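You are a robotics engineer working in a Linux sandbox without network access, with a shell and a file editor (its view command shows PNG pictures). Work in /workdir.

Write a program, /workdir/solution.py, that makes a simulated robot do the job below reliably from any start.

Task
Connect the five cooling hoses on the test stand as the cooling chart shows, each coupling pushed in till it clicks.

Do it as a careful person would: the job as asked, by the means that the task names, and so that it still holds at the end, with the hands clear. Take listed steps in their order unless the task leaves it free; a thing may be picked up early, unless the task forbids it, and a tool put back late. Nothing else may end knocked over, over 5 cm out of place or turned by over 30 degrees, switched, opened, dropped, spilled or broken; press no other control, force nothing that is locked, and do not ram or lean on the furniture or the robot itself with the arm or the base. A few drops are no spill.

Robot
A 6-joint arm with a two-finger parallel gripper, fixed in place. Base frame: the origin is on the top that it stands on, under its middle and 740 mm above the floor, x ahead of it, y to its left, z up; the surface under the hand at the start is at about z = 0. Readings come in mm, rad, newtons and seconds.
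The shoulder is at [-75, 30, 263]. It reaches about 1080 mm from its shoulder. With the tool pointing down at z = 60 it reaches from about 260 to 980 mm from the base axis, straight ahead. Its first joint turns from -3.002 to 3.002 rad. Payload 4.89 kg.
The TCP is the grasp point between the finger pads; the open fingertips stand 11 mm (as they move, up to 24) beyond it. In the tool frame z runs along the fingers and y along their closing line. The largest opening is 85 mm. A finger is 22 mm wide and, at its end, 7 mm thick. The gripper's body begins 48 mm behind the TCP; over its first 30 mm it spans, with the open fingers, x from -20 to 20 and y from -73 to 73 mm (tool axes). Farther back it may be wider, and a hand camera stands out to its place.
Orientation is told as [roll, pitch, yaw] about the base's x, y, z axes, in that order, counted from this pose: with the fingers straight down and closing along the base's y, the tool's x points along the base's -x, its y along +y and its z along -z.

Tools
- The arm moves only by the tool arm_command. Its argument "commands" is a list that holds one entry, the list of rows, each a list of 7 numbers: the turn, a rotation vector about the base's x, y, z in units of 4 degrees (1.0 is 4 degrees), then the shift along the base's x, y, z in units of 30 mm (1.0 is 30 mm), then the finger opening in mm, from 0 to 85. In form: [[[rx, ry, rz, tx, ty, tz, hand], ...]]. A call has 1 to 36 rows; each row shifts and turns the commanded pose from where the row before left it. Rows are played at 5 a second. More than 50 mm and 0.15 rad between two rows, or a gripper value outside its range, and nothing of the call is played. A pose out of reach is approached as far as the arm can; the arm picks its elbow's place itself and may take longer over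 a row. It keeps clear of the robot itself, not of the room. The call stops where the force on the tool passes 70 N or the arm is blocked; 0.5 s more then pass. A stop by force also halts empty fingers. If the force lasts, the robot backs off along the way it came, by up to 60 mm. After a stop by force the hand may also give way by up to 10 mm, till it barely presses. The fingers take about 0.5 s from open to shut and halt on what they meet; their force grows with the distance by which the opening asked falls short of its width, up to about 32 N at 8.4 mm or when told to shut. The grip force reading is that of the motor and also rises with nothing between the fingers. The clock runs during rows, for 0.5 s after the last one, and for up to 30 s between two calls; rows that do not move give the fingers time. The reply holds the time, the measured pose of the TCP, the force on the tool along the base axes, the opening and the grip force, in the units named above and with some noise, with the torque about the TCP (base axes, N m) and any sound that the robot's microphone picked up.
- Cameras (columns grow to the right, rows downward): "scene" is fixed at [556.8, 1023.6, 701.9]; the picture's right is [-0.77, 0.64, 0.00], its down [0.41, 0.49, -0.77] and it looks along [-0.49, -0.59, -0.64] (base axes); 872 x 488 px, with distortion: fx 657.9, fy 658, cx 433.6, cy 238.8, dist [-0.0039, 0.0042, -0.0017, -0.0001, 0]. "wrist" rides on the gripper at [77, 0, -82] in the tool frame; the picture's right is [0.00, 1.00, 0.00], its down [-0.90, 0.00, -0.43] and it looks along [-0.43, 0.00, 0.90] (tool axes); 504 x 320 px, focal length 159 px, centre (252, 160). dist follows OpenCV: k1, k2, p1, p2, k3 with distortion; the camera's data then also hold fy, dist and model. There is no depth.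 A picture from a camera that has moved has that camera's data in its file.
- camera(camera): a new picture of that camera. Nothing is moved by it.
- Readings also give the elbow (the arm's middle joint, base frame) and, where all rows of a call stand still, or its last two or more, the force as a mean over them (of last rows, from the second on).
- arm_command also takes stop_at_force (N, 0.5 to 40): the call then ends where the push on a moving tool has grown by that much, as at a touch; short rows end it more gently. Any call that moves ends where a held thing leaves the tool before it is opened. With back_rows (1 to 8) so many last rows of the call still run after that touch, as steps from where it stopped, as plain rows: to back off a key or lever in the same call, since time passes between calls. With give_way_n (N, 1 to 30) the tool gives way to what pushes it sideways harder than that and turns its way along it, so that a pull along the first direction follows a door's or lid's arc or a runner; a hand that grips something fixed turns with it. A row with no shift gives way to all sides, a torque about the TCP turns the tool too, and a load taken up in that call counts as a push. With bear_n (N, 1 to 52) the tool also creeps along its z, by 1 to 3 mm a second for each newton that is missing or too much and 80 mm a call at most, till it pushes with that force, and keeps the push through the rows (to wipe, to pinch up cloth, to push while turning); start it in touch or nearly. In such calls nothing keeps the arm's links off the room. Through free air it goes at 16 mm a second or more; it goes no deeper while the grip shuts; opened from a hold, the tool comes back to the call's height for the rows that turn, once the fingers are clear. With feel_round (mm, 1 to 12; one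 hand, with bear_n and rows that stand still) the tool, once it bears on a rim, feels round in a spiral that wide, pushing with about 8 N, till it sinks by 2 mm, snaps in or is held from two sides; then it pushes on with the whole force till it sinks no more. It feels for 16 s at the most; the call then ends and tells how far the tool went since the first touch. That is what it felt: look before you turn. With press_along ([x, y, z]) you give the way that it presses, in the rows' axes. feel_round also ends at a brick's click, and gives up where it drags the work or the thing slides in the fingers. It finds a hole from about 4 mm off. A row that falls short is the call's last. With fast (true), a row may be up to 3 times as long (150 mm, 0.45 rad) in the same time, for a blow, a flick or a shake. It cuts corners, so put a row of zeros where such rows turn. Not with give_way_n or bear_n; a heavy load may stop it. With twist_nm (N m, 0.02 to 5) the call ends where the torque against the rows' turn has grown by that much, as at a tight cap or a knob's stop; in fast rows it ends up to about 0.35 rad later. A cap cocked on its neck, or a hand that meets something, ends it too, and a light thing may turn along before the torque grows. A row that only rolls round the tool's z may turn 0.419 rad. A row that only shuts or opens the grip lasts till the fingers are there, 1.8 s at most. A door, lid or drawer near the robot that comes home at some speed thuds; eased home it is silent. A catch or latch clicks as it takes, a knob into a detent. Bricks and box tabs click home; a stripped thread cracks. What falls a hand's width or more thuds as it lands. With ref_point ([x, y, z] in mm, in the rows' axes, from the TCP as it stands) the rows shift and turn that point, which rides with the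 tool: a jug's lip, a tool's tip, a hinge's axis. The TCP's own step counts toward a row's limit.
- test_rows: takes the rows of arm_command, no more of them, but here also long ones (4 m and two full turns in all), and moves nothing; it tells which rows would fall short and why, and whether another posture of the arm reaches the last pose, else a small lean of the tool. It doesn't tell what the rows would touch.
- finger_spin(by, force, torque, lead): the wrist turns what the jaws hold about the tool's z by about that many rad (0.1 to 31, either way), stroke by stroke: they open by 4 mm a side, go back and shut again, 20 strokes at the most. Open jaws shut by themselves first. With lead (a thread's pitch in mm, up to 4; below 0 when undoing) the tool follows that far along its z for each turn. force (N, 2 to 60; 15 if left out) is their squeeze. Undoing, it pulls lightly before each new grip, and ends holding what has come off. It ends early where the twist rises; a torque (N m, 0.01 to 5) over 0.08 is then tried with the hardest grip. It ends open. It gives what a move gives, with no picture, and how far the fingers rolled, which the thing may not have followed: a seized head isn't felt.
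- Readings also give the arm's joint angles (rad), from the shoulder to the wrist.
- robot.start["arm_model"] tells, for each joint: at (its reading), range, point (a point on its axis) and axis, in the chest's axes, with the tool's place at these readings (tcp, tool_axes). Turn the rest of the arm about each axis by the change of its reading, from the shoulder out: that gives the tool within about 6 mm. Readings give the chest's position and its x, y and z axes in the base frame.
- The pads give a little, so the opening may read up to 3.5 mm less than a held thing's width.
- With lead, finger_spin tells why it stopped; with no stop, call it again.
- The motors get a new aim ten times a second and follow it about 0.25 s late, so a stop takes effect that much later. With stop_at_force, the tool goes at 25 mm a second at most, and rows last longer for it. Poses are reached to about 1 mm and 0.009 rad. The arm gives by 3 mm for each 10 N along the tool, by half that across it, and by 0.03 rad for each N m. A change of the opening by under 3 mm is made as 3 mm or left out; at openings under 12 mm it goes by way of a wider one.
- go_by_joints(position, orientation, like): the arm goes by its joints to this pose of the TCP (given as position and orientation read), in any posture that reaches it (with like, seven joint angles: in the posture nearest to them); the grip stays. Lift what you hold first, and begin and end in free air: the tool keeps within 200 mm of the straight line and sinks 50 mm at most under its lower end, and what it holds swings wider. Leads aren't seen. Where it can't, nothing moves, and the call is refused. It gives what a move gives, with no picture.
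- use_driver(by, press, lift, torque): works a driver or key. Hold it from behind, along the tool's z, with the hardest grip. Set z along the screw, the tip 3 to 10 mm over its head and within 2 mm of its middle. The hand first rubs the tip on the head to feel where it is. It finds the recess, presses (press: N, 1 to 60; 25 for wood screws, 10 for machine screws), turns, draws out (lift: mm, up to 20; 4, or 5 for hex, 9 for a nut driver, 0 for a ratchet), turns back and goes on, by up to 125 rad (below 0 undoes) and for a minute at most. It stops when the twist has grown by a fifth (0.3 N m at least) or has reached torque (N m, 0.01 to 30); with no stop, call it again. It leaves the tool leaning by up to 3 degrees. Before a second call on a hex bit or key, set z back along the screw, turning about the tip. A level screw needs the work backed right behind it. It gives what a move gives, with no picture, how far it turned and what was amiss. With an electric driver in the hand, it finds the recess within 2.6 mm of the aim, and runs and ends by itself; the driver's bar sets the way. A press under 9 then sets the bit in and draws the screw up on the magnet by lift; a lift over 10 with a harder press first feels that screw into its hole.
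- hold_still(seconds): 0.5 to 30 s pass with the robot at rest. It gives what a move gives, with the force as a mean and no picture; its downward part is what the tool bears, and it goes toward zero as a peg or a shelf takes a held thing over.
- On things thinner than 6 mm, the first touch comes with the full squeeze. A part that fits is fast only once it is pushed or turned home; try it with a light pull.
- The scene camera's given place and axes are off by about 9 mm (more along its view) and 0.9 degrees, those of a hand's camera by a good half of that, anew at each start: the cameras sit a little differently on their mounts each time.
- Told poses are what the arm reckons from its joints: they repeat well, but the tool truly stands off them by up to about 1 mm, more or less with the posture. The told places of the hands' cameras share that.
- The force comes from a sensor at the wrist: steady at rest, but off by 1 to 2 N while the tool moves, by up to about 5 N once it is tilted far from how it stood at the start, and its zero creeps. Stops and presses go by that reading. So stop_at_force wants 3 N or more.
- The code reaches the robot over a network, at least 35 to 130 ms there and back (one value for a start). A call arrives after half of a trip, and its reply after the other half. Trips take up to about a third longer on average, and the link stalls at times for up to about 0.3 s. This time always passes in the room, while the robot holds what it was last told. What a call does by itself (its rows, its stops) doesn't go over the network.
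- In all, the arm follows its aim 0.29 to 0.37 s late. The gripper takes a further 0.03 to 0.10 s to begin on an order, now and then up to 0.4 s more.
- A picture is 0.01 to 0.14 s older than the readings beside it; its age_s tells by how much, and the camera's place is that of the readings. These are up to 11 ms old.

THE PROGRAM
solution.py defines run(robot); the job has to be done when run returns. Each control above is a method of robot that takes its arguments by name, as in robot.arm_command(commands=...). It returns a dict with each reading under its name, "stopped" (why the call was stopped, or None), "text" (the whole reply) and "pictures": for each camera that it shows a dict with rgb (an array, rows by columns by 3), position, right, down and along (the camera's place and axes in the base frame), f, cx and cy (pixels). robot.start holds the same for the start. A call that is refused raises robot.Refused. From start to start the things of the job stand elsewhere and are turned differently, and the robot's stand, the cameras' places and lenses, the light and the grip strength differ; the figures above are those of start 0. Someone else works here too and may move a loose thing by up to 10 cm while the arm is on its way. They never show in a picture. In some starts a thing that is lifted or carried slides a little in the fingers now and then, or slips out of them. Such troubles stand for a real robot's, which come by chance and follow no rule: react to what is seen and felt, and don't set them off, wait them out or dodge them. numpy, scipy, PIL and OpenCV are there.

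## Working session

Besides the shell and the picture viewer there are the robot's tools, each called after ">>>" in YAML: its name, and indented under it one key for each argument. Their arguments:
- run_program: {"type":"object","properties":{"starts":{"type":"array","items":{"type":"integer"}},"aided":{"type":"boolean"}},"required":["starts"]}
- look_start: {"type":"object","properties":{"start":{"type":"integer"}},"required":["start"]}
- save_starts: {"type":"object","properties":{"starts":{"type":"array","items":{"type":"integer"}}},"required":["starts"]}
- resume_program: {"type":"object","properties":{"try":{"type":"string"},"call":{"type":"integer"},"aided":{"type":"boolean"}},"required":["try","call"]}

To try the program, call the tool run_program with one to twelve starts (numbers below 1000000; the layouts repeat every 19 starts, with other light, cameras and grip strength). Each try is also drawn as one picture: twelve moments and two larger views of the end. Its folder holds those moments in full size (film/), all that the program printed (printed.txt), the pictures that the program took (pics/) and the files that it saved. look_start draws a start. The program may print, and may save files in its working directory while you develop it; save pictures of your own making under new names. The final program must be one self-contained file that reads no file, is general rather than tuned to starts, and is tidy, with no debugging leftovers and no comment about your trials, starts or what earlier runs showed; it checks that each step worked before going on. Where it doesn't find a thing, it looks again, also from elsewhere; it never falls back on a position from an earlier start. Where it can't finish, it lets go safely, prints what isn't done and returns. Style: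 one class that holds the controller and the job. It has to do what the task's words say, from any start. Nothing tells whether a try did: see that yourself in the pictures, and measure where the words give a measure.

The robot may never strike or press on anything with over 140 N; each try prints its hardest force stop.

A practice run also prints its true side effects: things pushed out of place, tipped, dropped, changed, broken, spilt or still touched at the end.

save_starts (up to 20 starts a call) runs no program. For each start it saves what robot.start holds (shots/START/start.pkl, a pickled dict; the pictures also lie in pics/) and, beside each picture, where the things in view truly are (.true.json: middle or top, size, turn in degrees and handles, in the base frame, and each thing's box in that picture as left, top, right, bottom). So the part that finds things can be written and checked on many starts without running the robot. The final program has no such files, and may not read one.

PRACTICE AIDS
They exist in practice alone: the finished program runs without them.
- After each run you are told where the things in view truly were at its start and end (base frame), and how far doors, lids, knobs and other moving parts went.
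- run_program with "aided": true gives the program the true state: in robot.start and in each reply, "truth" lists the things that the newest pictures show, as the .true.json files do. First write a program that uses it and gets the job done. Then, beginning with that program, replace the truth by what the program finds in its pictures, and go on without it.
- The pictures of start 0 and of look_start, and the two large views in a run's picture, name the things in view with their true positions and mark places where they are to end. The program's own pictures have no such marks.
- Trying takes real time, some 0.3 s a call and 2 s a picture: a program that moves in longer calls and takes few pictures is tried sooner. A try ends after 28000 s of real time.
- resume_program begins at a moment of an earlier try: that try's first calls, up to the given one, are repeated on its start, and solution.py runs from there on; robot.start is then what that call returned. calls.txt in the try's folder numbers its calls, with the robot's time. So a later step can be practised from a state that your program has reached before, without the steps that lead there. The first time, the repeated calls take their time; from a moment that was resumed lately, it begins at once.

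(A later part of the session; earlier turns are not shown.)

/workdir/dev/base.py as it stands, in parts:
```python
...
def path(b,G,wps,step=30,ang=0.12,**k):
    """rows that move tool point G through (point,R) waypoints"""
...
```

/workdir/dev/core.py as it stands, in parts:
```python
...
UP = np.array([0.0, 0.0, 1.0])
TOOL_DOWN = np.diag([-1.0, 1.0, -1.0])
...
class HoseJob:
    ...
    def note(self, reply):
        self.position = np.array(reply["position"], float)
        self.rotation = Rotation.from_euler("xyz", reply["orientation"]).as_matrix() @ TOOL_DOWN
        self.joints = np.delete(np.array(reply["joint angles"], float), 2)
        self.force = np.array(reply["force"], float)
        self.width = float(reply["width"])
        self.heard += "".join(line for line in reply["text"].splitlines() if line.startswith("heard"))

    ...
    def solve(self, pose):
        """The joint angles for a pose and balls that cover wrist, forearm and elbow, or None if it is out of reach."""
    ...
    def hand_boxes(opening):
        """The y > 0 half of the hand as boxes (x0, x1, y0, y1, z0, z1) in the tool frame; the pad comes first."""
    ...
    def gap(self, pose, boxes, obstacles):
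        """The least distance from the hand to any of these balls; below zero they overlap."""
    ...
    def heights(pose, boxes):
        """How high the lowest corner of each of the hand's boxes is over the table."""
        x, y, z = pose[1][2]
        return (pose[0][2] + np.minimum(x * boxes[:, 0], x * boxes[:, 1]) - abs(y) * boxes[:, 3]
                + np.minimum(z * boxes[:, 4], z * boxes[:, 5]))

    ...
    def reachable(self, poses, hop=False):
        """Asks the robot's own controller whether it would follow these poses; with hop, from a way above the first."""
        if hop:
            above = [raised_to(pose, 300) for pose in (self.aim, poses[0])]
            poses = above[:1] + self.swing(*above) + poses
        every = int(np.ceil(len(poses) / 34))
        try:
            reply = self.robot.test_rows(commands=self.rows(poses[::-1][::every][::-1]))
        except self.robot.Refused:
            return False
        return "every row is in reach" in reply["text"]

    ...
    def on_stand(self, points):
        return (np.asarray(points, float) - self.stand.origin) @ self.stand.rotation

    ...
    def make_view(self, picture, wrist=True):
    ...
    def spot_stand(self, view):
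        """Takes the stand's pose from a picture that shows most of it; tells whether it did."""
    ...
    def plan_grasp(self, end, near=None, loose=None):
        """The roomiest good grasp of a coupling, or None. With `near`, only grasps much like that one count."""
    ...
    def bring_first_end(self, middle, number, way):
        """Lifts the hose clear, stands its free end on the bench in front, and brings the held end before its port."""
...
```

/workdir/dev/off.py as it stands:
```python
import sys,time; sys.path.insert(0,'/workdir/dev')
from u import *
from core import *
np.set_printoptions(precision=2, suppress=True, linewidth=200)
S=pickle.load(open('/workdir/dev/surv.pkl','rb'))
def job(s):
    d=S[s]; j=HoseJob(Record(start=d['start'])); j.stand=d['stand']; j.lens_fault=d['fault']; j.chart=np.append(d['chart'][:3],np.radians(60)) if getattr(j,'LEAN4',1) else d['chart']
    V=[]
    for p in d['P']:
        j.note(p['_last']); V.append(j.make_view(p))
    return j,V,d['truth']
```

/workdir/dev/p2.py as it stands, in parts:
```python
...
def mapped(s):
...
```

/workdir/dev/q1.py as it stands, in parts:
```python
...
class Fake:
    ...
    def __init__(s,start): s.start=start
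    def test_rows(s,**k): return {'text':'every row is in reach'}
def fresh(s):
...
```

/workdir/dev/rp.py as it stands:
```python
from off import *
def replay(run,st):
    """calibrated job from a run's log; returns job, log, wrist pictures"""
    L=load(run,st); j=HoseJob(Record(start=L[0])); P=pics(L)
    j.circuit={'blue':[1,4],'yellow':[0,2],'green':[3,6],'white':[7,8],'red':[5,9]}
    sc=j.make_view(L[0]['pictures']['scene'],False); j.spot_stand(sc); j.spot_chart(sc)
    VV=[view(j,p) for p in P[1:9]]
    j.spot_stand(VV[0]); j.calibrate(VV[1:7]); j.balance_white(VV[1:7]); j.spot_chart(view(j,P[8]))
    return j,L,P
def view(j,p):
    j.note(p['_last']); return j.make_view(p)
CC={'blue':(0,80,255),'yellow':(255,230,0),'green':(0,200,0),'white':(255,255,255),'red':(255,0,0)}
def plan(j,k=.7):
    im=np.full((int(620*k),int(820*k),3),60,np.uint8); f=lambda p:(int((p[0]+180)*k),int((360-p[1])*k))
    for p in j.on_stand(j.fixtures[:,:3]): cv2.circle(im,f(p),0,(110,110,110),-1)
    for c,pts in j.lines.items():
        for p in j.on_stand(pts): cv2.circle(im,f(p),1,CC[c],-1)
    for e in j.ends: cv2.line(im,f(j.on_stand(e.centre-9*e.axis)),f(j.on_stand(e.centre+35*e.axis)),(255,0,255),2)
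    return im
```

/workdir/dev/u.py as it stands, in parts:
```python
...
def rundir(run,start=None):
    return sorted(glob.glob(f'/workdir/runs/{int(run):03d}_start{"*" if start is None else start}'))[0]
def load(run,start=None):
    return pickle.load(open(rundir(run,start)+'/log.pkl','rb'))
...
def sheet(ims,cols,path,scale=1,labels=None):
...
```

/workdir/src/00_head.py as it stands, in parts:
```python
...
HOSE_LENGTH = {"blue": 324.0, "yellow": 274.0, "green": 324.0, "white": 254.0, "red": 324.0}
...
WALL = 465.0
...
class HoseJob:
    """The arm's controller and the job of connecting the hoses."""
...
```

```bash
cd /workdir && cut -c1-230 runs/010_start0/dbg.txt | head -120
```

```text
[25|34] bearings [281.8  565.69   0.  ] 45.46 [367.06 391.3    3.81   1.03] {'blue': [1, 4], 'yellow': [0, 2], 'green': [3, 6], 'white': [7, 8], 'red': [5, 9]} 
[46|55] ends g0.67@453,71,6 w0.64@418,-173,8 r0.60@405,-83,7 w0.58@153,-130,7 b0.55@29,75,6 y0.55@-24,-87,7 y0.55@265,-79,7 g0.52@135,160,6 b0.46@357,155,7 r0.40@66,-100,7 -3.27 ('green', ([135., 160.,   7.]), 'push') 
[52|85] pushed green 0.0 [-0.79  0.47  1.12] 
[75|117] ends g0.69@440,71,6 g0.65@102,95,7 w0.64@418,-173,8 r0.61@405,-83,7 w0.60@154,-130,7 y0.56@-24,-88,7 y0.56@265,-79,7 b0.52@29,75,6 b0.45@356,155,7 r0.40@66,-100,7 -2.67 ('green', ([103.,  95.,   7.]), 'push') 
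[81|146] pushed green 0.0 [-0.46  0.64 -1.22] 
[103|170] ends g0.71@104,114,7 g0.69@440,71,6 w0.65@418,-173,8 r0.63@405,-83,7 w0.60@153,-130,7 y0.57@-24,-88,7 b0.53@29,75,6 y0.52@265,-79,7 b0.46@356,155,7 r0.38@66,-100,7 -6.4 ('green', ([104., 114.,   7.]), 'grasp') 
[112|190] close green 0.78 0.79 tilt 83 ('err', ([ 1. , -0.1,  0.1]), 89)
[115|196] taken 2.21 26 80.0 4.5 14.3 0.0 
[121|208] hang [ 270. -121.    0.] 87.0 0 [([ 131., -121.,  355.]), ([ 263., -100.,   94.])]
[124|216] hover 14.3 ('err', ([0.1, 0.7, 0.5]), 7)
[137|231] in 1.63 2.7/4 3.9/7 5.3/6 5.9/12 5.9/20 6.8/25 7.4/28 9.6/30 10.8/33 11.2/36 11.4/42 [ 1.8 -1.3 42.5]  14.3 
[150|248] in 5.97 6.3/7 7.2/11 9.6/11 9.6/16 9.8/24 10.4/28 11.0/32 11.9/38 12.3/43 [-1.3  1.  42.8]  14.3 
[154|252] SETBACK the green coupling did not click into LOWER OUT 
[179|290] ends g0.72@310,-115,8 g0.67@-25,-123,9 w0.64@418,-173,9 r0.60@405,-83,7 y0.56@265,-78,7 y0.56@-24,-88,7 b0.55@29,75,6 b0.46@356,155,7 r0.38@66,-100,7 -3.84 ('blue', ([30., 76.,  7.]), 'push') 
[185|318] pushed blue 0.0 [-54.02 -57.75   2.98] 
[207|344] ends g0.71@310,-115,8 g0.66@-25,-123,9 w0.65@418,-173,8 r0.61@405,-83,7 y0.56@265,-79,7 y0.55@-24,-88,7 b0.49@21,74,6 b0.47@351,153,6 r0.39@66,-100,7 1.36 ('blue', ([22., 75.,  6.]), 'push') 
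[213|382] pushed blue 0.0 [ 0.77 -0.34  0.25] 
[235|408] ends g0.71@310,-115,8 g0.66@-25,-124,8 w0.64@418,-173,9 r0.62@405,-83,7 b0.61@263,131,8 y0.57@-24,-88,7 y0.56@265,-79,7 b0.50@-68,61,6 r0.39@66,-100,7 -11.09 ('blue', ([-68.,  61.,   7.]), 'grasp') 
[244|428] close blue 0.63 0.64 tilt 89 ('err', ([ 1.9, -0.1, -0. ]), 90)
[247|433] taken 0.91 32 86.0 4.5 14.3 0.0 
[249|433] SETBACK no clear way to carry the blue hose 
[272|461] ends g0.71@310,-115,8 g0.68@-25,-123,8 w0.64@418,-173,9 r0.60@405,-83,7 y0.58@-24,-88,7 b0.57@264,131,7 y0.55@265,-79,7 b0.46@-68,61,6 r0.41@66,-100,7 -8.39 ('blue', ([264., 132.,   7.]), 'grasp') 
[279|487] close blue 0.69 0.69 tilt 90 ('err', ([-0.4, -0.7, -0.1]), 90)
[282|492] taken 4.4 26 86.0 3.2 14.3 0.0 
[294|492] SETBACK the hand cannot get at WATER FLOW 
[353|543] ends w0.68@419,-173,8 r0.68@406,-82,7 g0.66@-26,-123,8 b0.63@265,133,7 g0.63@310,-115,7 y0.59@-24,-88,7 y0.52@265,-78,7 b0.49@-68,61,6 r0.47@68,-101,11 -5.96 ('blue', ([-69.,  61.,   7.]), 'grasp') 
[362|566] close blue 0.61 0.64 tilt 89 ('err', ([ 1.7, -0. ,  0. ]), 90)
[365|571] taken 0.92 32 86.0 4.5 14.3 0.0 
[367|571] SETBACK no clear way to carry the blue hose 
[405|614] ends g0.69@-25,-124,10 g0.67@310,-115,7 b0.67@264,133,6 r0.64@405,-82,6 b0.63@-69,60,7 y0.60@265,-78,7 r0.58@66,-104,10 w0.56@418,-173,7 y0.54@-24,-88,7 -1.03 ('blue', ([-69.,  61.,   7.]), 'grasp') 
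[414|636] close blue 0.6 0.6 tilt 89 ('err', ([ 1.8,  0. , -0.1]), 90)
[417|642] taken 0.93 32 86.0 4.5 14.3 0.0 
[419|642] SETBACK no clear way to carry the blue hose 
[457|684] ends r0.70@405,-82,7 g0.67@-26,-123,8 w0.67@419,-173,8 g0.62@310,-115,7 b0.61@263,132,7 y0.56@-24,-88,7 y0.52@265,-78,7 b0.49@-69,61,6 r0.44@67,-101,9 -2.98 ('blue', ([264., 133.,   7.]), 'grasp') 
[467|716] close blue 0.67 0.66 tilt 90 ('err', ([-1.2, -0.9,  0.1]), 90)
[470|722] taken 4.87 22 86.0 2.2 14.3 0.0 
[482|722] SETBACK the hand cannot get at WATER FLOW 
[521|771] ends g0.71@-25,-124,10 g0.69@310,-115,8 r0.66@405,-82,7 y0.66@-23,-89,10 b0.65@263,133,7 y0.60@265,-79,8 b0.59@-69,62,7 w0.56@419,-173,9 r0.45@65,-101,9 w0.35@263,-69,27 2.22 ('green', ([ 311., -115.,    8.]), 'grasp') 
[530|800] close green 0.7 0.73 tilt 89 ('err', ([-0.4, -0.4,  0.8]), 89)
[533|806] taken 2.49 26 86.0 3.2 14.3 0.0 
[538|815] hang [ 156. -133.    0.] 33.75 0 [([ 171., -137.,   44.]), ([ 297., -133.,  301.])]
[541|822] hover 14.3 ('err', ([ 0.5,  0.1, -0.5]), 1)
[549|833] in 3.6 4.0/8 6.3/5 7.1/9 7.8/14 9.6/12 13.0/13 [-1.4  1.1 13.1] heard: snap 14.3 
[558|842] ends g0.64@147,-98,23 3.06 ('green', ([147., -99.,  24.]), 'grasp') 
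[567|853] close green 0.72 0.75 tilt 49 ('err', ([ 0. ,  0.9, -0.8]), 53)
[570|860] taken 1.91 32 80.0 8.0 14.3 0.0 
[576|870] hover 14.1 ('err', ([ 0.1, -0.7,  0.5]), 5)
[585|882] in 4.19 4.5/7 6.7/9 7.6/12 8.1/18 8.7/22 9.3/27 13.4/21 [-0.7  2.2 20.8] heard: snap 14.1 
[624|921] ends w0.67@418,-173,8 r0.66@404,-84,9 y0.64@-22,-89,10 w0.63@153,-131,9 b0.62@263,133,6 y0.61@265,-79,8 b0.56@-64,56,11 r0.46@65,-101,8 0.71 ('yellow', ([-23., -90.,  11.]), 'grasp') 
[633|947] close yellow 0.59 0.66 tilt 89 ('err', ([ 2.1,  0. , -0.2]), 90)
[636|953] taken 2.99 32 86.0 2.2 14.1 0.0 
[638|953] SETBACK no clear way to carry the yellow hose 
[676|997] ends w0.68@419,-173,8 r0.67@404,-83,9 b0.65@264,133,6 y0.64@-22,-89,10 y0.62@265,-79,8 w0.59@153,-130,8 b0.56@-65,57,10 r0.47@66,-101,9 3.36 ('blue', ([-65.,  57.,  10.]), 'grasp') 
[685|1025] close blue 0.6 0.61 tilt 89 ('err', ([ 1.5, -0.6,  0. ]), 90)
[688|1031] taken 0.92 32 86.0 4.5 14.3 0.0 
[690|1031] SETBACK no clear way to carry the blue hose 
[748|1074] ends w0.67@419,-173,8 r0.66@405,-82,7 y0.65@-23,-88,9 w0.58@154,-131,10 b0.54@264,132,7 y0.53@264,-78,7 b0.48@-66,61,7 r0.44@66,-101,10 4.34 ('blue', ([265., 133.,   7.]), 'grasp') 
[752|1107] close blue 0.0 0.54 tilt 90 ('err', ([-1.7,  0.3, -0.4]), 90)
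[753|1107] SETBACK the blue coupling is not where it was seen 
[781|1140] ends r0.65@404,-83,8 w0.65@418,-173,8 y0.60@-23,-88,8 w0.60@153,-130,8 y0.56@265,-79,7 r0.46@66,-101,7 4.07 ('red', ([404., -84.,   8.]), 'grasp') 
[790|1163] close red 0.76 0.75 tilt 90 ('err', ([-1. , -0.4, -0.3]), 90)
[793|1170] taken 6.02 22 86.0 2.2 14.3 0.0 
[807|1170] SETBACK the hand cannot get at METER OUT 
[830|1196] ends r0.66@404,-83,8 w0.64@418,-173,9 y0.61@-22,-88,9 w0.57@153,-131,8 y0.56@265,-79,8 r0.46@66,-102,8 4.37 ('white', ([ 419., -174.,    9.]), 'grasp') 
[842|1235] close white 0.69 0.68 tilt 89 ('err', ([ 0.2,  0.1, -0.3]), 90)
[845|1241] taken 0.93 32 86.0 4.5 14.3 0.0 
[850|1250] hang [ 274. -127.    0.] 41.54 0 [([ 275., -114.,   61.]), ([ 415., -129.,  239.])]
[853|1258] hover 14.1 ('err', ([ 0.5, -2. , -1.5]), 7)
[857|1264] rim -1.43 ['-1.5/10', '-1.5/18'] 
[871|1279] in 2.1 2.4/8 4.5/6 4.6/14 5.4/20 6.4/25 7.8/29 8.9/30 10.9/31 12.4/33 14.5/30 16.3/33 [-0.4  0.9 32.7] heard: snap 14.1 
[883|1292] ends w0.64@237,-87,34 5.01 ('white', ([238., -87.,  34.]), 'grasp') 
[892|1302] close white 0.66 0.7 tilt 24 ('err', ([ 0.2, -0.4,  0.5]), 30)
[895|1308] taken 1.04 32 80.0 8.0 14.1 0.0 
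[901|1316] hover 14.1 ('err', ([ 0.2, -0.6, -0.5]), 7)
[905|1322] rim 0.4 ['0.4/9', '0.4/17'] 
[918|1336] in 2.0 3.1/4 4.0/9 6.1/8 6.4/13 6.4/21 6.7/28 8.0/31 9.9/32 10.6/40 10.9/44 [ 2.1  0.7 44. ]  14.1 
[924|1344] rim 3.4 ['3.5/8', '3.5/16'] 
[936|1357] in 4.72 4.7/9 6.0/11 7.6/12 9.6/12 9.9/16 9.9/26 9.9/34 10.5/40 11.1/48 [-1.8  0.9 48.1]  14.1 
[940|1360] SETBACK the white coupling did not click into INVERTER OUT 
[953|1381] ends w0.63@246,-86,33 10.22 ('white', ([246., -86.,  33.]), 'grasp') 
[962|1391] close white 0.63 0.69 tilt 24 ('err', ([ 0.4, -0.2, -1. ]), 29)
[965|1396] taken 1.19 32 80.0 8.0 14.3 0.0 
[971|1404] hover 14.1 ('err', ([-0.5,  0.1, -1.5]), 5)
[975|1411] rim 3.62 ['3.3/3', '4.3/6'] 
[989|1426] in -0.28 0.7/4 1.6/7 2.7/11 4.7/12 4.7/20 4.9/26 6.4/28 7.8/30 9.5/30 10.0/35 10.4/44 [ 1.1  0.8 44.2]  14.1 
[995|1433] rim 3.7 ['3.6/9', '3.7/17'] 
[1007|1446] in 4.7 5.2/6 5.9/10 6.1/17 8.2/17 9.9/18 10.3/28 10.2/34 10.3/42 10.3/49 [-1.7  0.9 48.9]  14.1 
[1011|1449] SETBACK the white coupling did not click into INVERTER OUT 
[1024|1470] ends w0.43@272,-65,14 28.57 ('white', ([273., -65.,  14.]), 'push') 
[1031|1517] pushed white 0.0 [ 0.47 -0.35 -0.21] 
[1041|1529] ends w0.58@255,-58,33 4.56 ('white', ([255., -59.,  33.]), 'grasp') 
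[1050|1540] close white 0.48 0.52 tilt 23 ('err', ([ 0.7,  3.7, -2.1]), 15)
[1053|1546] taken 0.56 32 80.0 8.0 14.3 0.0 
[1059|1553] hover 14.3 ('err', ([0.2, 3.6, 0.5]), 9)
[1063|1560] rim 0.12 ['0.2/9', '0.3/17'] 
[1068|1566] rim 0.3 ['0.3/9', '0.6/16'] 
[1073|1572] rim 0.12 ['0.2/8', '0.2/17'] 
[1078|1578] rim 0.2 ['0.4/9', '0.5/16'] 
[1083|1584] rim 0.62 ['0.7/9', '0.8/17'] 
[1088|1591] rim 0.3 ['0.5/8', '0.6/16'] 
[1093|1597] rim -0.0 ['0.2/9', '0.3/16'] 
[1098|1603] rim 0.32 ['0.2/8', '0.4/17'] 
[1103|1609] rim 0.12 ['0.0/9', '0.2/17'] 
[1108|1615] rim 0.22 ['0.3/8', '0.5/17'] 
[1120|1628] in 2.29 3.0/4 3.7/9 4.5/14 6.4/15 6.5/20 6.8/28 6.8/36 8.4/38 8.5/43 [ 0.  -0.4 43.3]  14.3 
[1124|1632] SETBACK the white coupling did not click into INVERTER OUT 
[1138|1659] ends w0.51@254,-58,31 9.63 ('white', ([254., -59.,  32.]), 'grasp') 
[1147|1669] close white 0.54 0.57 tilt 17 ('err', ([ 0. ,  0.6, -1.4]), 16)
[1150|1675] taken 0.82 32 74.0 8.0 14.3 0.0 
[1156|1682] hover 14.3 ('err', ([ 0.2,  0.8, -0.5]), 2)
[1160|1689] rim -0.58 ['-0.6/10', '-0.5/18'] 
[1165|1695] rim -0.74 ['-0.8/9', '-0.7/18'] 
[1174|1705] in 3.04 3.3/8 5.3/5 6.3/10 7.2/16 8.2/22 12.2/14 [ 0.1 -1.4 13.9] heard: snap 14.1 
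[1198|1731] ends r0.65@404,-83,7 y0.63@-22,-88,9 y0.55@265,-79,8 r0.47@66,-102,7 6.27 ('yellow', ([-23., -89.,   9.]), 'grasp') 
[1207|1759] close yellow 0.65 0.67 tilt 87 ('err', ([ 1.9, -0. , -0.3]), 90)
[1210|1765] taken 2.14 32 86.0 3.2 14.1 0.0 
[1212|1765] SETBACK no clear way to carry the yellow hose 
[1267|1805] ends r0.65@405,-82,7 y0.64@-23,-89,9 y0.53@265,-77,7 r0.44@66,-101,10 7.12 ('yellow', ([265., -78.,   7.]), 'push') 
[1274|1839] pushed yellow 0.0 [ 31.9  -25.78   1.95] 
[1328|1877] ends r0.66@406,-82,7 y0.64@-24,-88,9 y0.52@264,-80,6 r0.45@66,-101,10 9.94 ('red', ([  67., -101.,   10.]), 'push') 
```

```bash
cd /workdir && cat > dev/j1.py <<'E'
from u import *
from core import *
import sys,re
np.set_printoptions(precision=2, suppress=True, linewidth=200)
run,st=int(sys.argv[1]),int(sys.argv[2])
L=load(run,st); D=open(rundir(run,st)+'/dbg.txt').read().splitlines()
N={o.get('_n',0):o for o in L}
hov=None
for l in D:
    m=re.match(r'\[(\d+)\|\d+\] (\w+)',l)
    if not m: continue
    n,tag=int(m[1]),m[2]
    if tag=='hover': hov=(n,l)
    if tag=='in' and (len(sys.argv)<4 or str(n) in sys.argv[3:]):
        print(hov[1][:80]); print(l[:150])
        k=n
        while 'stop_at_force' not in N[k].get('_args',{}): k-=1
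        idle=N[k-1]; R=Rotation.from_euler('xyz',idle['orientation']).as_matrix()@TOOL_DOWN
        y=R[:,1]*(1,1,0); y/=np.linalg.norm(y); f=R[:,2]*(1,1,0); f/=np.linalg.norm(f); B=np.array([f,np.cross(UP,f),UP])
        print('   idle',B@idle['force'],B@idle['torque'],'toolz',R[2,2].round(2))
        for q in range(k,n+1):
            o=N[q]; F=B@(np.array(o['force'])-idle['force']); T=B@(np.array(o['torque'])-idle['torque'])*1000
            print('   ',B@(np.array(o['position'])-idle['position']),'F',F,'T',T.round(), 'arm %.1f'%(-T[1]/max(F[2],1)))
E
python3 dev/j1.py 10 0 137 150 549 871 918 1174 | cut -c1-170
```

```text
[124|216] hover 14.3 ('err', ([0.1, 0.7, 0.5]), 7)
[137|231] in 1.63 2.7/4 3.9/7 5.3/6 5.9/12 5.9/20 6.8/25 7.4/28 9.6/30 10.8/33 11.2/36 11.4/42 [ 1.8 -1.3 42.5]  14.3 
   idle [-4.12 -3.66 -0.3 ] [ 0.07 -0.14  0.44] toolz -0.18
    [  0.54  -0.28 -16.3 ] F [ 1.98 -0.36  0.4 ] T [-44. -42. -30.] arm 42.0
    [  0.62  -0.34 -17.4 ] F [ 1.26 -0.32  3.7 ] T [-32. -26. -30.] arm 7.0
    [  0.46  -0.22 -18.6 ] F [ 1.32 -0.24  7.3 ] T [-38. -34. -70.] arm 4.7
    [  0.32  -0.24 -20.  ] F [1.84 0.12 5.7 ] T [ -40. -170.  -70.] arm 29.8
    [  0.16  -0.12 -20.7 ] F [ 1.06 -0.42 12.  ] T [ -28. -154.  -50.] arm 12.8
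    [  0.08  -0.06 -20.7 ] F [-1.22 -0.96 19.6 ] T [ -56. -208.  -80.] arm 10.6
    [ -0.4  -0.2 -21.7] F [ 1.1 -0.2 24.7] T [ -50. -350. -100.] arm 14.2
    [ -0.16   0.12 -22.3 ] F [-0.18 -0.74 28.5 ] T [ -68. -424.  -90.] arm 14.9
    [  0.26   0.18 -24.6 ] F [ 1.8 -1.1 29.6] T [ -80. -490.  -50.] arm 16.6
    [  0.18  -0.26 -25.8 ] F [ 1.84  1.12 33.1 ] T [   4. -528.  -20.] arm 16.0
    [  0.22  -0.04 -26.2 ] F [-0.  -1.5 36.1] T [ -74. -532.  -70.] arm 14.7
    [  0.14   0.02 -26.5 ] F [ 2.12  0.66 42.5 ] T [ -11. -730.  -40.] arm 17.2
[124|216] hover 14.3 ('err', ([0.1, 0.7, 0.5]), 7)
[150|248] in 5.97 6.3/7 7.2/11 9.6/11 9.6/16 9.8/24 10.4/28 11.0/32 11.9/38 12.3/43 [-1.3  1.  42.8]  14.3 
   idle [-3.36 -3.48 -0.8 ] [ 0.08 -0.16  0.41] toolz -0.18
    [ -0.9   0.3 -20.2] F [-0.46 -0.28  1.8 ] T [-24.  68.  30.] arm -37.8
    [ -0.98   0.36 -20.5 ] F [-2.66 -1.38  7.  ] T [-56.  92.  10.] arm -13.1
    [ -0.98   0.36 -21.5 ] F [-2.38 -1.84 10.6 ] T [-78.  -4.  20.] arm 0.4
    [ -1.66   0.12 -23.9 ] F [-2.5 -1.  10.8] T [-66. -38. -30.] arm 3.5
    [ -1.78  -0.04 -23.9 ] F [-2.36  1.02 16.4 ] T [  6. -92. -10.] arm 5.6
    [ -1.94   0.08 -24.2 ] F [-2.14  0.48 24.1 ] T [ -18. -224.   10.] arm 9.3
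    [ -1.8   0.1 -24.9] F [-1.94 -1.42 28.4 ] T [ -66. -338.  -30.] arm 11.9
    [ -2.24   0.18 -25.6 ] F [ 0.06  1.08 31.7 ] T [  22. -504.   40.] arm 15.9
    [ -2.26   0.32 -26.5 ] F [-1.22 -1.96 37.9 ] T [ -61. -580.   30.] arm 15.3
    [ -2.46   0.22 -27.  ] F [-1.58 -0.44 42.8 ] T [ -23. -696.   40.] arm 16.3
[541|822] hover 14.3 ('err', ([ 0.5,  0.1, -0.5]), 1)
[549|833] in 3.6 4.0/8 6.3/5 7.1/9 7.8/14 9.6/12 13.0/13 [-1.4  1.1 13.1] heard: snap 14.3 
   idle [-6.12 -3.02 -0.5 ] [-0.04 -0.12  0.34] toolz -0.07
    [ -0.58   0.44 -16.9 ] F [0.54 0.78 2.4 ] T [ 25.  82. -20.] arm -34.2
    [ -0.5   0.5 -17.3] F [-1.74  0.31  7.8 ] T [ 11.  84. -40.] arm -10.8
    [ -0.52   0.36 -19.6 ] F [0.08 0.56 5.3 ] T [ 24.  18. -30.] arm -3.4
    [ -0.66   0.38 -20.5 ] F [-0.06  0.58  9.4 ] T [ 10. -80. -40.] arm 8.5
    [ -0.66   0.38 -21.2 ] F [-2.16  0.37 14.3 ] T [ 12. -66. -30.] arm 4.6
    [ -0.98   0.13 -23.1 ] F [ 2.66 -0.36 11.8 ] T [ -29. -160.  -80.] arm 13.6
    [ -0.84   0.11 -26.4 ] F [-1.78  0.03 13.1 ] T [ -2. -64. -20.] arm 4.9
[853|1258] hover 14.1 ('err', ([ 0.5, -2. , -1.5]), 7)
[871|1279] in 2.1 2.4/8 4.5/6 4.6/14 5.4/20 6.4/25 7.8/29 8.9/30 10.9/31 12.4/33 14.5/30 16.3/33 [-0.4  0.9 32.7] heard: snap 14.1 
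   idle [-5.53 -2.79 -0.2 ] [-0.04 -0.05  0.26] toolz -0.07
    [ 0.72  0.04 -7.6 ] F [ 0.04 -0.22  1.3 ] T [ 2. 14. 70.] arm -10.8
    [ 0.58  0.06 -8.  ] F [-0.16 -0.12  8.3 ] T [ 10. -30.  80.] arm 3.6
    [  0.36   0.02 -10.1 ] F [-0.54  0.22  6.2 ] T [-18. -76.  10.] arm 12.3
    [  0.22   0.04 -10.2 ] F [-0.48  0.14 14.5 ] T [ -10. -170.   60.] arm 11.7
    [  0.02   0.14 -11.1 ] F [-0.6  0.3 19.7] T [  -3. -278.   20.] arm 14.1
    [  0.12   0.34 -12.1 ] F [-0.46  0.28 24.9 ] T [  -3. -378.   10.] arm 15.2
    [ -0.34   0.12 -13.6 ] F [-0.54  0.22 29.1 ] T [ -21. -454.   30.] arm 15.6
    [ -0.32   0.26 -14.7 ] F [-0.22 -0.04 29.9 ] T [ -15. -462.   90.] arm 15.5
    [ -0.48   0.14 -16.8 ] F [-0.26  0.18 30.9 ] T [   1. -500.   60.] arm 16.2
    [ -0.3   0.4 -18.3] F [-2.84  0.11 33.3 ] T [  13. -516.  100.] arm 15.5
    [ -0.92   0.06 -20.5 ] F [-2.1  0.3 30. ] T [  23. -646.  100.] arm 21.5
    [ -0.78   0.04 -22.3 ] F [-0.86  0.48 32.7 ] T [  77. -668.   90.] arm 20.4
[901|1316] hover 14.1 ('err', ([ 0.2, -0.6, -0.5]), 7)
[918|1336] in 2.0 3.1/4 4.0/9 6.1/8 6.4/13 6.4/21 6.7/28 8.0/31 9.9/32 10.6/40 10.9/44 [ 2.1  0.7 44. ]  14.1 
   idle [-4.5 -3.5 -0.3] [ 0.03 -0.15  0.41] toolz -0.17
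    [ 0.34 -0.38 -5.5 ] F [ 1.34 -0.88  0.6 ] T [-38. -34. -30.] arm 34.0
    [ 0.3 -0.6 -6.6] F [ 0.7 -0.9  4.3] T [-18. -24.  40.] arm 5.6
    [ 0.16 -0.62 -7.5 ] F [ 0.42 -0.94  9.4 ] T [-10. -30.  70.] arm 3.2
    [-0.26 -0.68 -9.6 ] F [ 0.18 -0.76  8.3 ] T [-10. -30.  10.] arm 3.6
    [-0.28 -0.54 -9.9 ] F [-1.52 -1.36 12.9 ] T [-26. -18.   0.] arm 1.4
    [ -0.56  -0.58 -10.  ] F [ 0.74 -0.68 20.8 ] T [ -14. -152.   20.] arm 7.3
    [ -0.26  -0.68 -10.4 ] F [-1.  -1.5 28.1] T [ -32. -226.   50.] arm 8.0
    [ -0.44  -0.42 -11.7 ] F [ 1.32 -0.74 30.9 ] T [ -24. -332.   40.] arm 10.7
    [ -0.32  -0.76 -13.6 ] F [ 1.02  0.36 31.9 ] T [  16. -362.   30.] arm 11.3
    [ -0.34  -0.62 -14.3 ] F [-1.42 -1.06 40.  ] T [ -24. -382.   20.] arm 9.6
    [ -0.52  -0.86 -14.7 ] F [ 0.7  2.1 44. ] T [  54. -528.   30.] arm 12.0
[1156|1682] hover 14.3 ('err', ([ 0.2,  0.8, -0.5]), 2)
[1174|1705] in 3.04 3.3/8 5.3/5 6.3/10 7.2/16 8.2/22 12.2/14 [ 0.1 -1.4 13.9] heard: snap 14.1 
   idle [-2.79 -2.53 -0.5 ] [ 0.1  -0.17  0.32] toolz -0.28
    [ 0.04 -0.28 -7.7 ] F [-0.36 -0.48  2.  ] T [-48. -64. -30.] arm 31.9
    [-0.1 -0.3 -8. ] F [-0.16 -0.88  7.8 ] T [-38. -84.   0.] arm 10.8
    [ -0.12  -0.16 -10.  ] F [ 0.08 -0.06  5.3 ] T [-66. -88. -80.] arm 16.6
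    [ -0.1  -0.3 -11. ] F [-0.  -0.5 10.5] T [ -54. -172.  -60.] arm 16.4
    [ -0.2  -0.1 -11.9] F [ 0.38 -0.66 15.6 ] T [ -61. -230.  -50.] arm 14.7
    [ -0.24  -0.32 -13.  ] F [ 0.92 -0.94 21.6 ] T [ -63. -266.  -40.] arm 12.3
    [ -0.08   0.06 -16.9 ] F [ 1.18 -0.76 13.9 ] T [ -40. -120.  -40.] arm 8.6
```

```bash
cd /workdir && cat > dev/j2.py <<'E'
from u import *
import sys
run,st=int(sys.argv[1]),int(sys.argv[2]); L=load(run,st)
from collections import Counter
c=Counter()
for o in L:
    if o['_call']=='test_rows' and 'every row' not in o['text']:
        if len(sys.argv)>3 and int(sys.argv[3])<=o['_n']<=int(sys.argv[4]): print(o['_n'],len(o['_args']['commands'][0]),o['text'][:420].replace('\n',' | '))
        c[o['_n']//100]+=1
print(c)
E
python3 dev/j2.py 10 0 283 286; python3 dev/j2.py 10 0 794 796;  python3 dev/j2.py 10 5 0 1000 | cut -c1-300;  python3 dev/j2.py 10 9 0 1000 | cut -c1-300; tail -42 runs/010_start0/dbg.txt | cut -c1-200
```

```text
283 29 would fall short: row 1, 2, 3, 4 (row 1: the arm would meet the robot's body; short by 77.0 mm and 0.0 rad; another posture of the arm reaches the last pose)
284 29 would fall short: row 1, 2, 3, 4 (row 1: the arm would meet the robot's body; short by 77.0 mm and 0.0 rad; another posture of the arm reaches the last pose)
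285 30 would fall short: row 1, 2, 3, 4 (row 1: the arm would meet the robot's body; short by 77.0 mm and 0.0 rad; another posture of the arm reaches the last pose)
286 29 would fall short: row 1, 2, 3, 4 (row 1: the arm would meet the robot's body; short by 77.0 mm and 0.0 rad; another posture of the arm reaches the last pose)
Counter({13: 63, 7: 32, 3: 20, 12: 20, 14: 12, 2: 11, 4: 11, 8: 10, 17: 1})
794 24 would fall short: row 1, 2 (row 1: the arm would meet the robot's body; short by 50.0 mm and 0.0 rad; another posture of the arm reaches the last pose)
795 24 would fall short: row 1, 2 (row 1: the arm would meet the robot's body; short by 50.0 mm and 0.0 rad; another posture of the arm reaches the last pose)
796 24 would fall short: row 1, 2 (row 1: the arm would meet the robot's body; short by 50.0 mm and 0.0 rad; another posture of the arm reaches the last pose)
Counter({13: 63, 7: 32, 3: 20, 12: 20, 14: 12, 2: 11, 4: 11, 8: 10, 17: 1})
391 5 would fall short: row 5 (row 5: the arm would meet the robot's body; short by 13.0 mm and 0.157 rad; no clear posture reaches the last pose from here; it does with the tool turned by [0.227, -0.035, 0.122] rad about the base axes)
392 10 would fall short: row 7, 8 (row 7: the arm would meet the robot's body; short by 6.0 mm and 0.052 rad; no clear posture reaches the last pose from here; it does with the tool turned by [0.227, -0.035, 0.122] rad about the base axes)
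393 13 would fall short: row 8, 9, 10, 11, 12, 13 (row 8: the arm would meet the robot's body; short by 3.0 mm and 0.035 rad; no clear posture reaches the last pose from here; it does with the tool turned by [0.227, -0.035, 0.122] rad about the base axes)
394 15 would fall short: row 9, 10, 11, 12, 13, 14, 15 (row 9: the arm would meet the robot's body; short by 5.0 mm and 0.035 rad; no clear posture reaches the last pose from here; it does with the tool turned by [0.227, -0.035, 0.122] rad about the base axes)
395 17 would fall short: row 10, 11, 12, 13, 14, 15, 16, 17 (row 10: the arm would meet the robot's body; short by 5.0 mm and 0.052 rad; no clear posture reaches the last pose from here; it does with the tool turned by [0.227, -0.035, 0.122] rad about the base axes)
396 19 would fall short: row 11, 12, 13, 14, 15, 16, 17, 18, 19 (row 11: the arm would meet the robot's body; short by 7.0 mm and 0.052 rad; no clear posture reaches the last pose from here; it does with the tool turned by [0.227, -0.035, 0.122] rad about the base axes)
397 21 would fall short: row 12, 13, 14, 15, 16, 17, 18, 19, 20, 21 (row 12: the arm would meet the robot's body; short by 5.0 mm and 0.052 rad; no clear posture reaches the last pose from here; it does with the tool turned by [0.227, -0.035, 0.122] rad about the base axes)
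398 23 would fall short: row 13, 14, 15, 16, 17, 18, 19, 20, 21, 22, 23 (row 13: the arm would meet the robot's body; short by 8.0 mm and 0.052 rad; no clear posture reaches the last pose from here; it does with the tool turned by [0.227, -0.035, 0.122] rad about the base axes)
399 25 would fall short: row 14, 15, 16, 17, 18, 19, 20, 21, 22, 23, 24, 25 (row 14: the arm would meet the robot's body; short by 5.0 mm and 0.052 rad; no clear posture reaches the last pose from here; it does with the tool turned by [0.227, -0.035, 0.122] rad about the base axes)
400 27 would fall short: row 15, 16, 17, 18, 19, 20, 21, 22, 23, 24, 25, 26, 27 (row 15: the arm would meet the robot's body; short by 8.0 mm and 0.052 rad; no clear posture reaches the last pose from here; it does with the tool turned by [0.227, -0.035, 0.122] rad about the base axes)
Counter({3: 9, 4: 1})
Counter()
[1604|2252] close yellow 0.55 0.66 tilt 88 ('err', ([-0.2, -0.9,  0.4]), 91)
[1607|2263] taken 2.61 26 86.0 3.2 16.7 0.0 
[1612|2273] hang [ -16. -127.    0.] 25.0 0 [([-13., -96.,  45.]), ([ 126., -134.,  242.])]
[1615|2280] hover 14.3 ('err', ([ 1.1, -6.4, -1.5]), 11)
[1619|2286] rim -1.56 ['-1.5/8', '-1.4/15'] 
[1624|2292] rim -1.76 ['-1.8/9', '-1.8/16'] 
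[1629|2299] rim -1.66 ['-1.5/8', '-1.4/15'] 
[1634|2305] rim -1.66 ['-1.6/9', '-1.6/17'] 
[1639|2311] rim -1.88 ['-1.8/8', '-1.8/16'] 
[1644|2317] rim -1.66 ['-1.7/9', '-1.7/16'] 
[1649|2323] rim -1.66 ['-1.6/8', '-1.6/15'] 
[1654|2330] rim -1.56 ['-1.5/8', '-1.5/15'] 
[1659|2336] rim -1.66 ['-1.6/8', '-1.6/15'] 
[1673|2351] in 0.32 1.1/5 2.0/9 2.5/13 4.3/13 4.6/21 4.7/26 5.9/29 8.1/31 9.7/33 9.6/39 10.0/45 [-0.2 -0.9 45. ]  14.1 
[1679|2359] rim 3.44 ['3.6/9', '3.6/17'] 
[1682|2361] SETBACK the yellow coupling did not click into LOWER IN 
[1720|2416] ends r0.69@407,-83,7 y0.63@-51,-105,8 r0.58@68,-115,8 y0.54@235,-119,6 0.32 ('yellow', ([ -51., -106.,    8.]), 'grasp') 
[1729|2445] close yellow 0.63 0.64 tilt 90 ('err', ([ 1.3, -0.2, -0.4]), 90)
[1732|2451] taken 0.91 32 86.0 4.5 14.3 0.0 
[1735|2451] SETBACK no clear way to carry the yellow hose 
[1770|2494] ends r0.69@406,-84,8 y0.63@-51,-106,8 y0.59@235,-120,9 r0.58@68,-114,7 3.0 ('yellow', ([ 236., -120.,    9.]), 'grasp') 
[1779|2518] close yellow 0.63 0.65 tilt 88 ('err', ([-0.7, -0.1, -0.3]), 90)
[1782|2524] taken 4.0 32 86.0 1.2 14.1 0.0 
[1787|2533] hang [ -16. -127.    0.] 41.71 0 [([ -18., -120.,   59.]), ([ 123., -128.,  259.])]
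[1790|2541] hover 14.1 ('err', ([ 0.4, -1.4, -0.5]), 3)
[1798|2552] in 4.94 4.7/4 6.1/5 6.8/9 7.8/13 8.7/19 12.7/11 [ 0.1 -1.  11.2] heard: snap 14.1 
[1807|2560] ends y0.61@-48,-107,33 0.94 ('yellow', ([ -48., -108.,   33.]), 'grasp') 
[1816|2569] close yellow 0.69 0.72 tilt 20 ('err', ([ 1. , -0. ,  0.4]), 25)
[1819|2575] taken 0.92 32 80.0 8.0 14.3 0.0 
[1825|2582] hover 14.3 ('err', ([ 0.3, -0.8,  0.5]), 7)
[1837|2597] in 2.15 3.5/4 4.3/5 5.4/8 7.3/9 7.4/14 8.2/19 8.9/24 9.5/28 10.2/30 14.2/24 [-0.8  0.9 24.4] heard: snap 14.1 
[1870|2631] ends r0.68@407,-83,7 r0.62@69,-112,7 10.94 ('red', ([  70., -113.,    8.]), 'grasp') 
[1879|2648] close red 0.73 0.75 tilt 90 ('err', ([ 1.3,  0.1, -0.1]), 90)
[1882|2654] taken 0.91 32 86.0 3.2 14.3 0.0 
[1887|2664] hang [ 364. -121.    0.] 25.0 0 [([ 224., -122.,  293.]), ([ 336., -117.,   31.])]
[1890|2671] hover 14.1 ('err', ([ 0.2, -1.4,  0.5]), 1)
[1898|2682] in 4.7 4.9/7 7.0/5 8.0/10 9.0/14 9.7/18 14.0/12 [ 0.1 -1.2 11.8] heard: snap 14.1 
[1910|2693] ends r0.65@367,-94,26 1.31 ('red', ([367., -94.,  26.]), 'grasp') 
[1919|2703] close red 0.74 0.68 tilt 43 ('err', ([ 0.1, -0.8,  0.6]), 46)
[1922|2709] taken 1.34 32 80.0 8.0 14.3 0.0 
[1928|2718] hover 14.3 ('err', ([0.2, 0.1, 1.5]), 3)
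[1936|2729] in 4.37 4.7/8 7.0/7 7.7/11 8.7/16 9.8/20 13.6/13 [ 0.  -0.1 13.4] heard: snap 14.1 
```

```bash
cd /workdir && cat > dev/fake.py <<'E'
from p2 import *
class Fake:
    Refused=RuntimeError
    def __init__(s,start): s.start=start
    def test_rows(s,**k): return {'text':'every row is in reach'}
def why_not(self,poses,margin=8.0,floor=25.0,obstacles=None,opening=None):
    obstacles = self.obstacles() if obstacles is None else obstacles
    opening = max(self.opening, 16.0) if opening is None else opening
    boxes, before = self.hand_boxes(opening), None
    for k,pose in enumerate(poses):
        at='@%d/%d %s z=%s'%(k,len(poses),self.on_stand(pose[0]).round(),(pose[1][:,2]@self.stand.rotation).round(2))
        posture = self.solve(pose)
        if posture is None: return 'ik '+at+' before %s'%(before,)
        if (before is not None and np.abs(posture[0] - before).max() > 0.6): return 'jump '+at
        before, links = posture
        if self.heights(pose, boxes).min() < floor: return 'floor '+at
        _, t, z = self.on_stand(links[:, :3]).T
        if (t + links[:, 3]).max() > WALL - 12: return 'wall '+at
        if (z - links[:, 3] < np.where(t > self.edge - 45, 18, 0)).any(): return 'linkfloor '+at
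        low = links[z < 330]
        if len(low):
            d=(spatial.distance.cdist(low[:, :3], obstacles[:, :3]) - obstacles[:, 3])
            if d.min() < 50: return 'link %s '%self.on_stand(obstacles[d.min(0).argmin(),:3]).round()+at
        if self.gap(pose, boxes, obstacles) < margin: return 'hand '+at
    return None
def rig(s):
    j,V,truth=mapped(s); j.robot=Fake(j.robot.start); j.fails=[]
    P=HoseJob.passable
    def passable(*a,**k):
        r=P(j,*a,**k)
        if not r: j.fails.append((a,k))
        return r
    j.passable=passable
    def carry(poses): j.aim=poses[-1]; j.path+=poses
    j.carry=carry; j.path=[]
    return j
if __name__=='__main__':
  for s in map(int,sys.argv[1:]):
    j=rig(s); ends=list(j.ends); lines=dict(j.lines)
    for end in ends:
        j.ends=list(ends); j.lines=dict(lines); j.free_end={}
        g=j.plan_grasp(end)
        if g is None: continue
        j.aim=g.pose; j.held=g.grip; j.opening=0.; j.fails=[]
        j.lines[end.colour]=np.zeros((0,3)); j.ends=[e for e in ends if e.colour!=end.colour]
        far = next((o.centre for o in ends if o.colour == end.colour and o is not end), end.centre - HOSE_LENGTH[end.colour] * end.axis)
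        way = 1 if end.axis @ j.stand.rotation[:, 0] < 0 else -1
        number = j.circuit[end.colour][way < 0]
        try: j.bring_first_end((end.centre+far)/2,number,way); r='ok %d'%len(j.fails)
        except Setback as e: r=str(e)+'\n      '+'\n      '.join(why_not(j,*a,**k) for a,k in j.fails[-24:][:3])
        print(s,end.colour,j.on_stand(end.centre).round(),way,r,flush=True)
E
python3 dev/fake.py 0 6
```

```text
0 red [405. -83.   8.] -1 ok 0
0 yellow [265. -79.   7.] -1 ok 0
0 white [ 154. -132.    8.] 1 ok 0
0 yellow [-25. -88.   8.] 1 no clear way to carry the yellow hose
      ik @26/51 [  18. -158.  277.] z=[ 0.03  0.99 -0.15] before [1.51 1.26 0.26 0.17 2.38 0.74]
      ik @29/55 [  34. -158.  277.] z=[ 0.03  0.99 -0.15] before [1.52 1.19 0.41 0.25 2.37 0.74]
      ik @35/61 [  24. -158.  277.] z=[ 0.03  0.99 -0.15] before [1.51 1.23 0.32 0.2  2.37 0.74]
0 red [  66. -103.    7.] 1 ok 0
6 green [143.  70.   8.] 1 ok 0
6 red [327. -69.   7.] -1 ok 0
6 red [ -7. -78.   8.] 1 ok 0
6 blue [24. 81.  9.] 1 ok 0
6 yellow [140. -61.  18.] 1 ok 0
6 white [  80. -131.    9.] 1 ok 0
6 yellow [ 418. -141.    8.] -1 ok 0
6 white [ 348. -136.   13.] -1 ok 0
```

```bash
cd /workdir && cat > dev/j3.py <<'E'
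from u import *
import sys
np.set_printoptions(precision=2, suppress=True, linewidth=200)
run,st=int(sys.argv[1]),int(sys.argv[2]); L=load(run,st)
from core import *
j=HoseJob(Record(start=L[0])); sc=j.make_view(L[0]['pictures']['scene'],False); j.spot_stand(sc)
for o in L:
    if int(sys.argv[3])<=o.get('_n',0)<=int(sys.argv[4]):
        a=o['_args']
        if 'position' in o and o['_call']!='camera':
            j.note(o)
            print(o['_n'],o['_call'],len(a.get('commands',[[]])[0]),{k:v for k,v in a.items() if k!='commands'},'tip',j.on_stand(j.position+23.7*j.rotation[:,2]).round(1),'z',j.rotation[:,2]@j.stand.rotation,'x',j.rotation[:,0]@j.stand.rotation,'F',(j.force@j.stand.rotation).round(1),'w',j.width,o['stopped'] and o['stopped'][:70])
        else: print(o['_n'],o['_call'],a.get('camera',''),o['text'][:60] if o['_call']=='test_rows' else '')
E
python3 dev/j3.py 10 0 180 186; python3 dev/j3.py 10 0 208 214;  python3 dev/j3.py 10 0 1268 1275; python3 dev/j3.py 10 0 1604 1609
python3 - <<'E'
import sys; sys.path.insert(0,'/workdir/dev')
from u import *
L=load(10,0); N={o.get('_n',0):o for o in L}
sheet([N[n]['pictures']['scene']['rgb'][150:480,150:600] for n in (52,185,213,1274)]+[N[1604]['pictures']['wrist']['rgb'],N[1615]['pictures']['wrist']['rgb']],3,'/workdir/v/a.png',1)
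E
```

```text
180 test_rows  every row is in reach
181 arm_command 24 {} tip [27.5 76.2 81.2] z [ 0.15  0.01 -0.99] x [ 0.04 -1.   -0.  ] F [-0.2  0.6  0.1] w 0.0 None
182 arm_command 1 {} tip [34.6 77.  34.5] z [ 0.15  0.01 -0.99] x [ 0.04 -1.   -0.  ] F [-0.6  0.6  0.4] w 0.0 None
183 arm_command 9 {'stop_at_force': 5} tip [38.2 76.4 12.7] z [ 0.15 -0.   -0.99] x [ 0.03 -1.    0.  ] F [-0.5  1.1  0.1] w 0.0 None
184 arm_command 24 {'stop_at_force': 14} tip [23.6 74.7 15.5] z [ 0.15  0.   -0.99] x [ 0.03 -1.    0.  ] F [-2.   0.6  3.1] w 0.0 stopped in row 6: the force on the tool changed by as much as was aske
185 camera scene 
186 arm_command 3 {} tip [14.1 74.8 81.7] z [ 0.15  0.   -0.99] x [ 0.03 -1.    0.  ] F [-0.4  0.7 -0.6] w 0.0 None
208 test_rows  every row is in reach
209 arm_command 23 {} tip [17.7 74.7 82.5] z [ 0.15  0.02 -0.99] x [ 0.14 -0.99 -0.  ] F [-0.4  0.6 -0.1] w 0.0 None
210 arm_command 2 {} tip [25.4 76.2 35.1] z [ 0.15  0.02 -0.99] x [ 0.14 -0.99 -0.  ] F [-1.1  0.8  0.1] w 0.0 None
211 arm_command 9 {'stop_at_force': 5} tip [28.4 76.1 12.3] z [ 0.15  0.02 -0.99] x [ 0.14 -0.99 -0.  ] F [-0.7  0.7  0.2] w 0.0 None
212 arm_command 24 {'stop_at_force': 14} tip [-63.1  64.1  12.5] z [ 0.15  0.02 -0.99] x [ 0.14 -0.99 -0.  ] F [ 0.4  0.6 -0.5] w 0.0 None
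213 camera scene 
214 arm_command 3 {} tip [-73.1  62.4  81.5] z [ 0.15  0.02 -0.99] x [ 0.14 -0.99 -0.  ] F [-0.4  0.7 -0.7] w 0.0 None
1268 test_rows  every row is in reach
1269 arm_command 36 {} tip [318.3 -82.5 136.7] z [-0.04  0.43 -0.9 ] x [ 0.78 -0.55 -0.29] F [ 0.6 -1.1 -0.1] w 0.0 None
1270 arm_command 15 {} tip [253.8 -83.   81.7] z [-0.01  0.34 -0.94] x [ 0.03 -0.94 -0.34] F [-0.1 -0.8  0.4] w 0.0 None
1271 arm_command 2 {} tip [254.3 -66.7  36.3] z [-0.01  0.34 -0.94] x [ 0.03 -0.94 -0.34] F [ 0.2 -0.9  0.1] w 0.0 None
1272 arm_command 9 {'stop_at_force': 5} tip [253.8 -59.3  15.4] z [-0.01  0.34 -0.94] x [ 0.03 -0.94 -0.34] F [ 0.4 -1.   0.3] w 0.0 None
1273 arm_command 13 {'stop_at_force': 14} tip [253.4 -69.   17. ] z [-0.02  0.35 -0.93] x [ 0.03 -0.93 -0.36] F [-0.9  1.4  2.4] w 0.0 stopped in row 6: the force on the tool changed by as much as was aske
1274 camera scene 
1275 arm_command 3 {} tip [256.3 -93.8  81.2] z [-0.02  0.34 -0.94] x [ 0.03 -0.94 -0.34] F [ 0.1 -0.7 -0.5] w 0.0 None
1604 camera wrist 
1605 arm_command 2 {} tip [248.3 -92.2  28.6] z [ 0.02  0.15 -0.99] x [-1.   -0.05 -0.03] F [-0.5 -0.2 -0.2] w 26.4 None
1606 arm_command 9 {'stop_at_force': 6} tip [248.9 -89.7   4.9] z [ 0.03  0.15 -0.99] x [-1.   -0.05 -0.03] F [-0.4 -0.4  1.5] w 26.4 None
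1607 arm_command 1 {} tip [248.5 -90.1   5.2] z [ 0.02  0.15 -0.99] x [-1.   -0.06 -0.03] F [-1.2 -1.1  3.3] w 16.7 None
1608 test_rows  every row is in reach
1609 test_rows  every row is in reach
```

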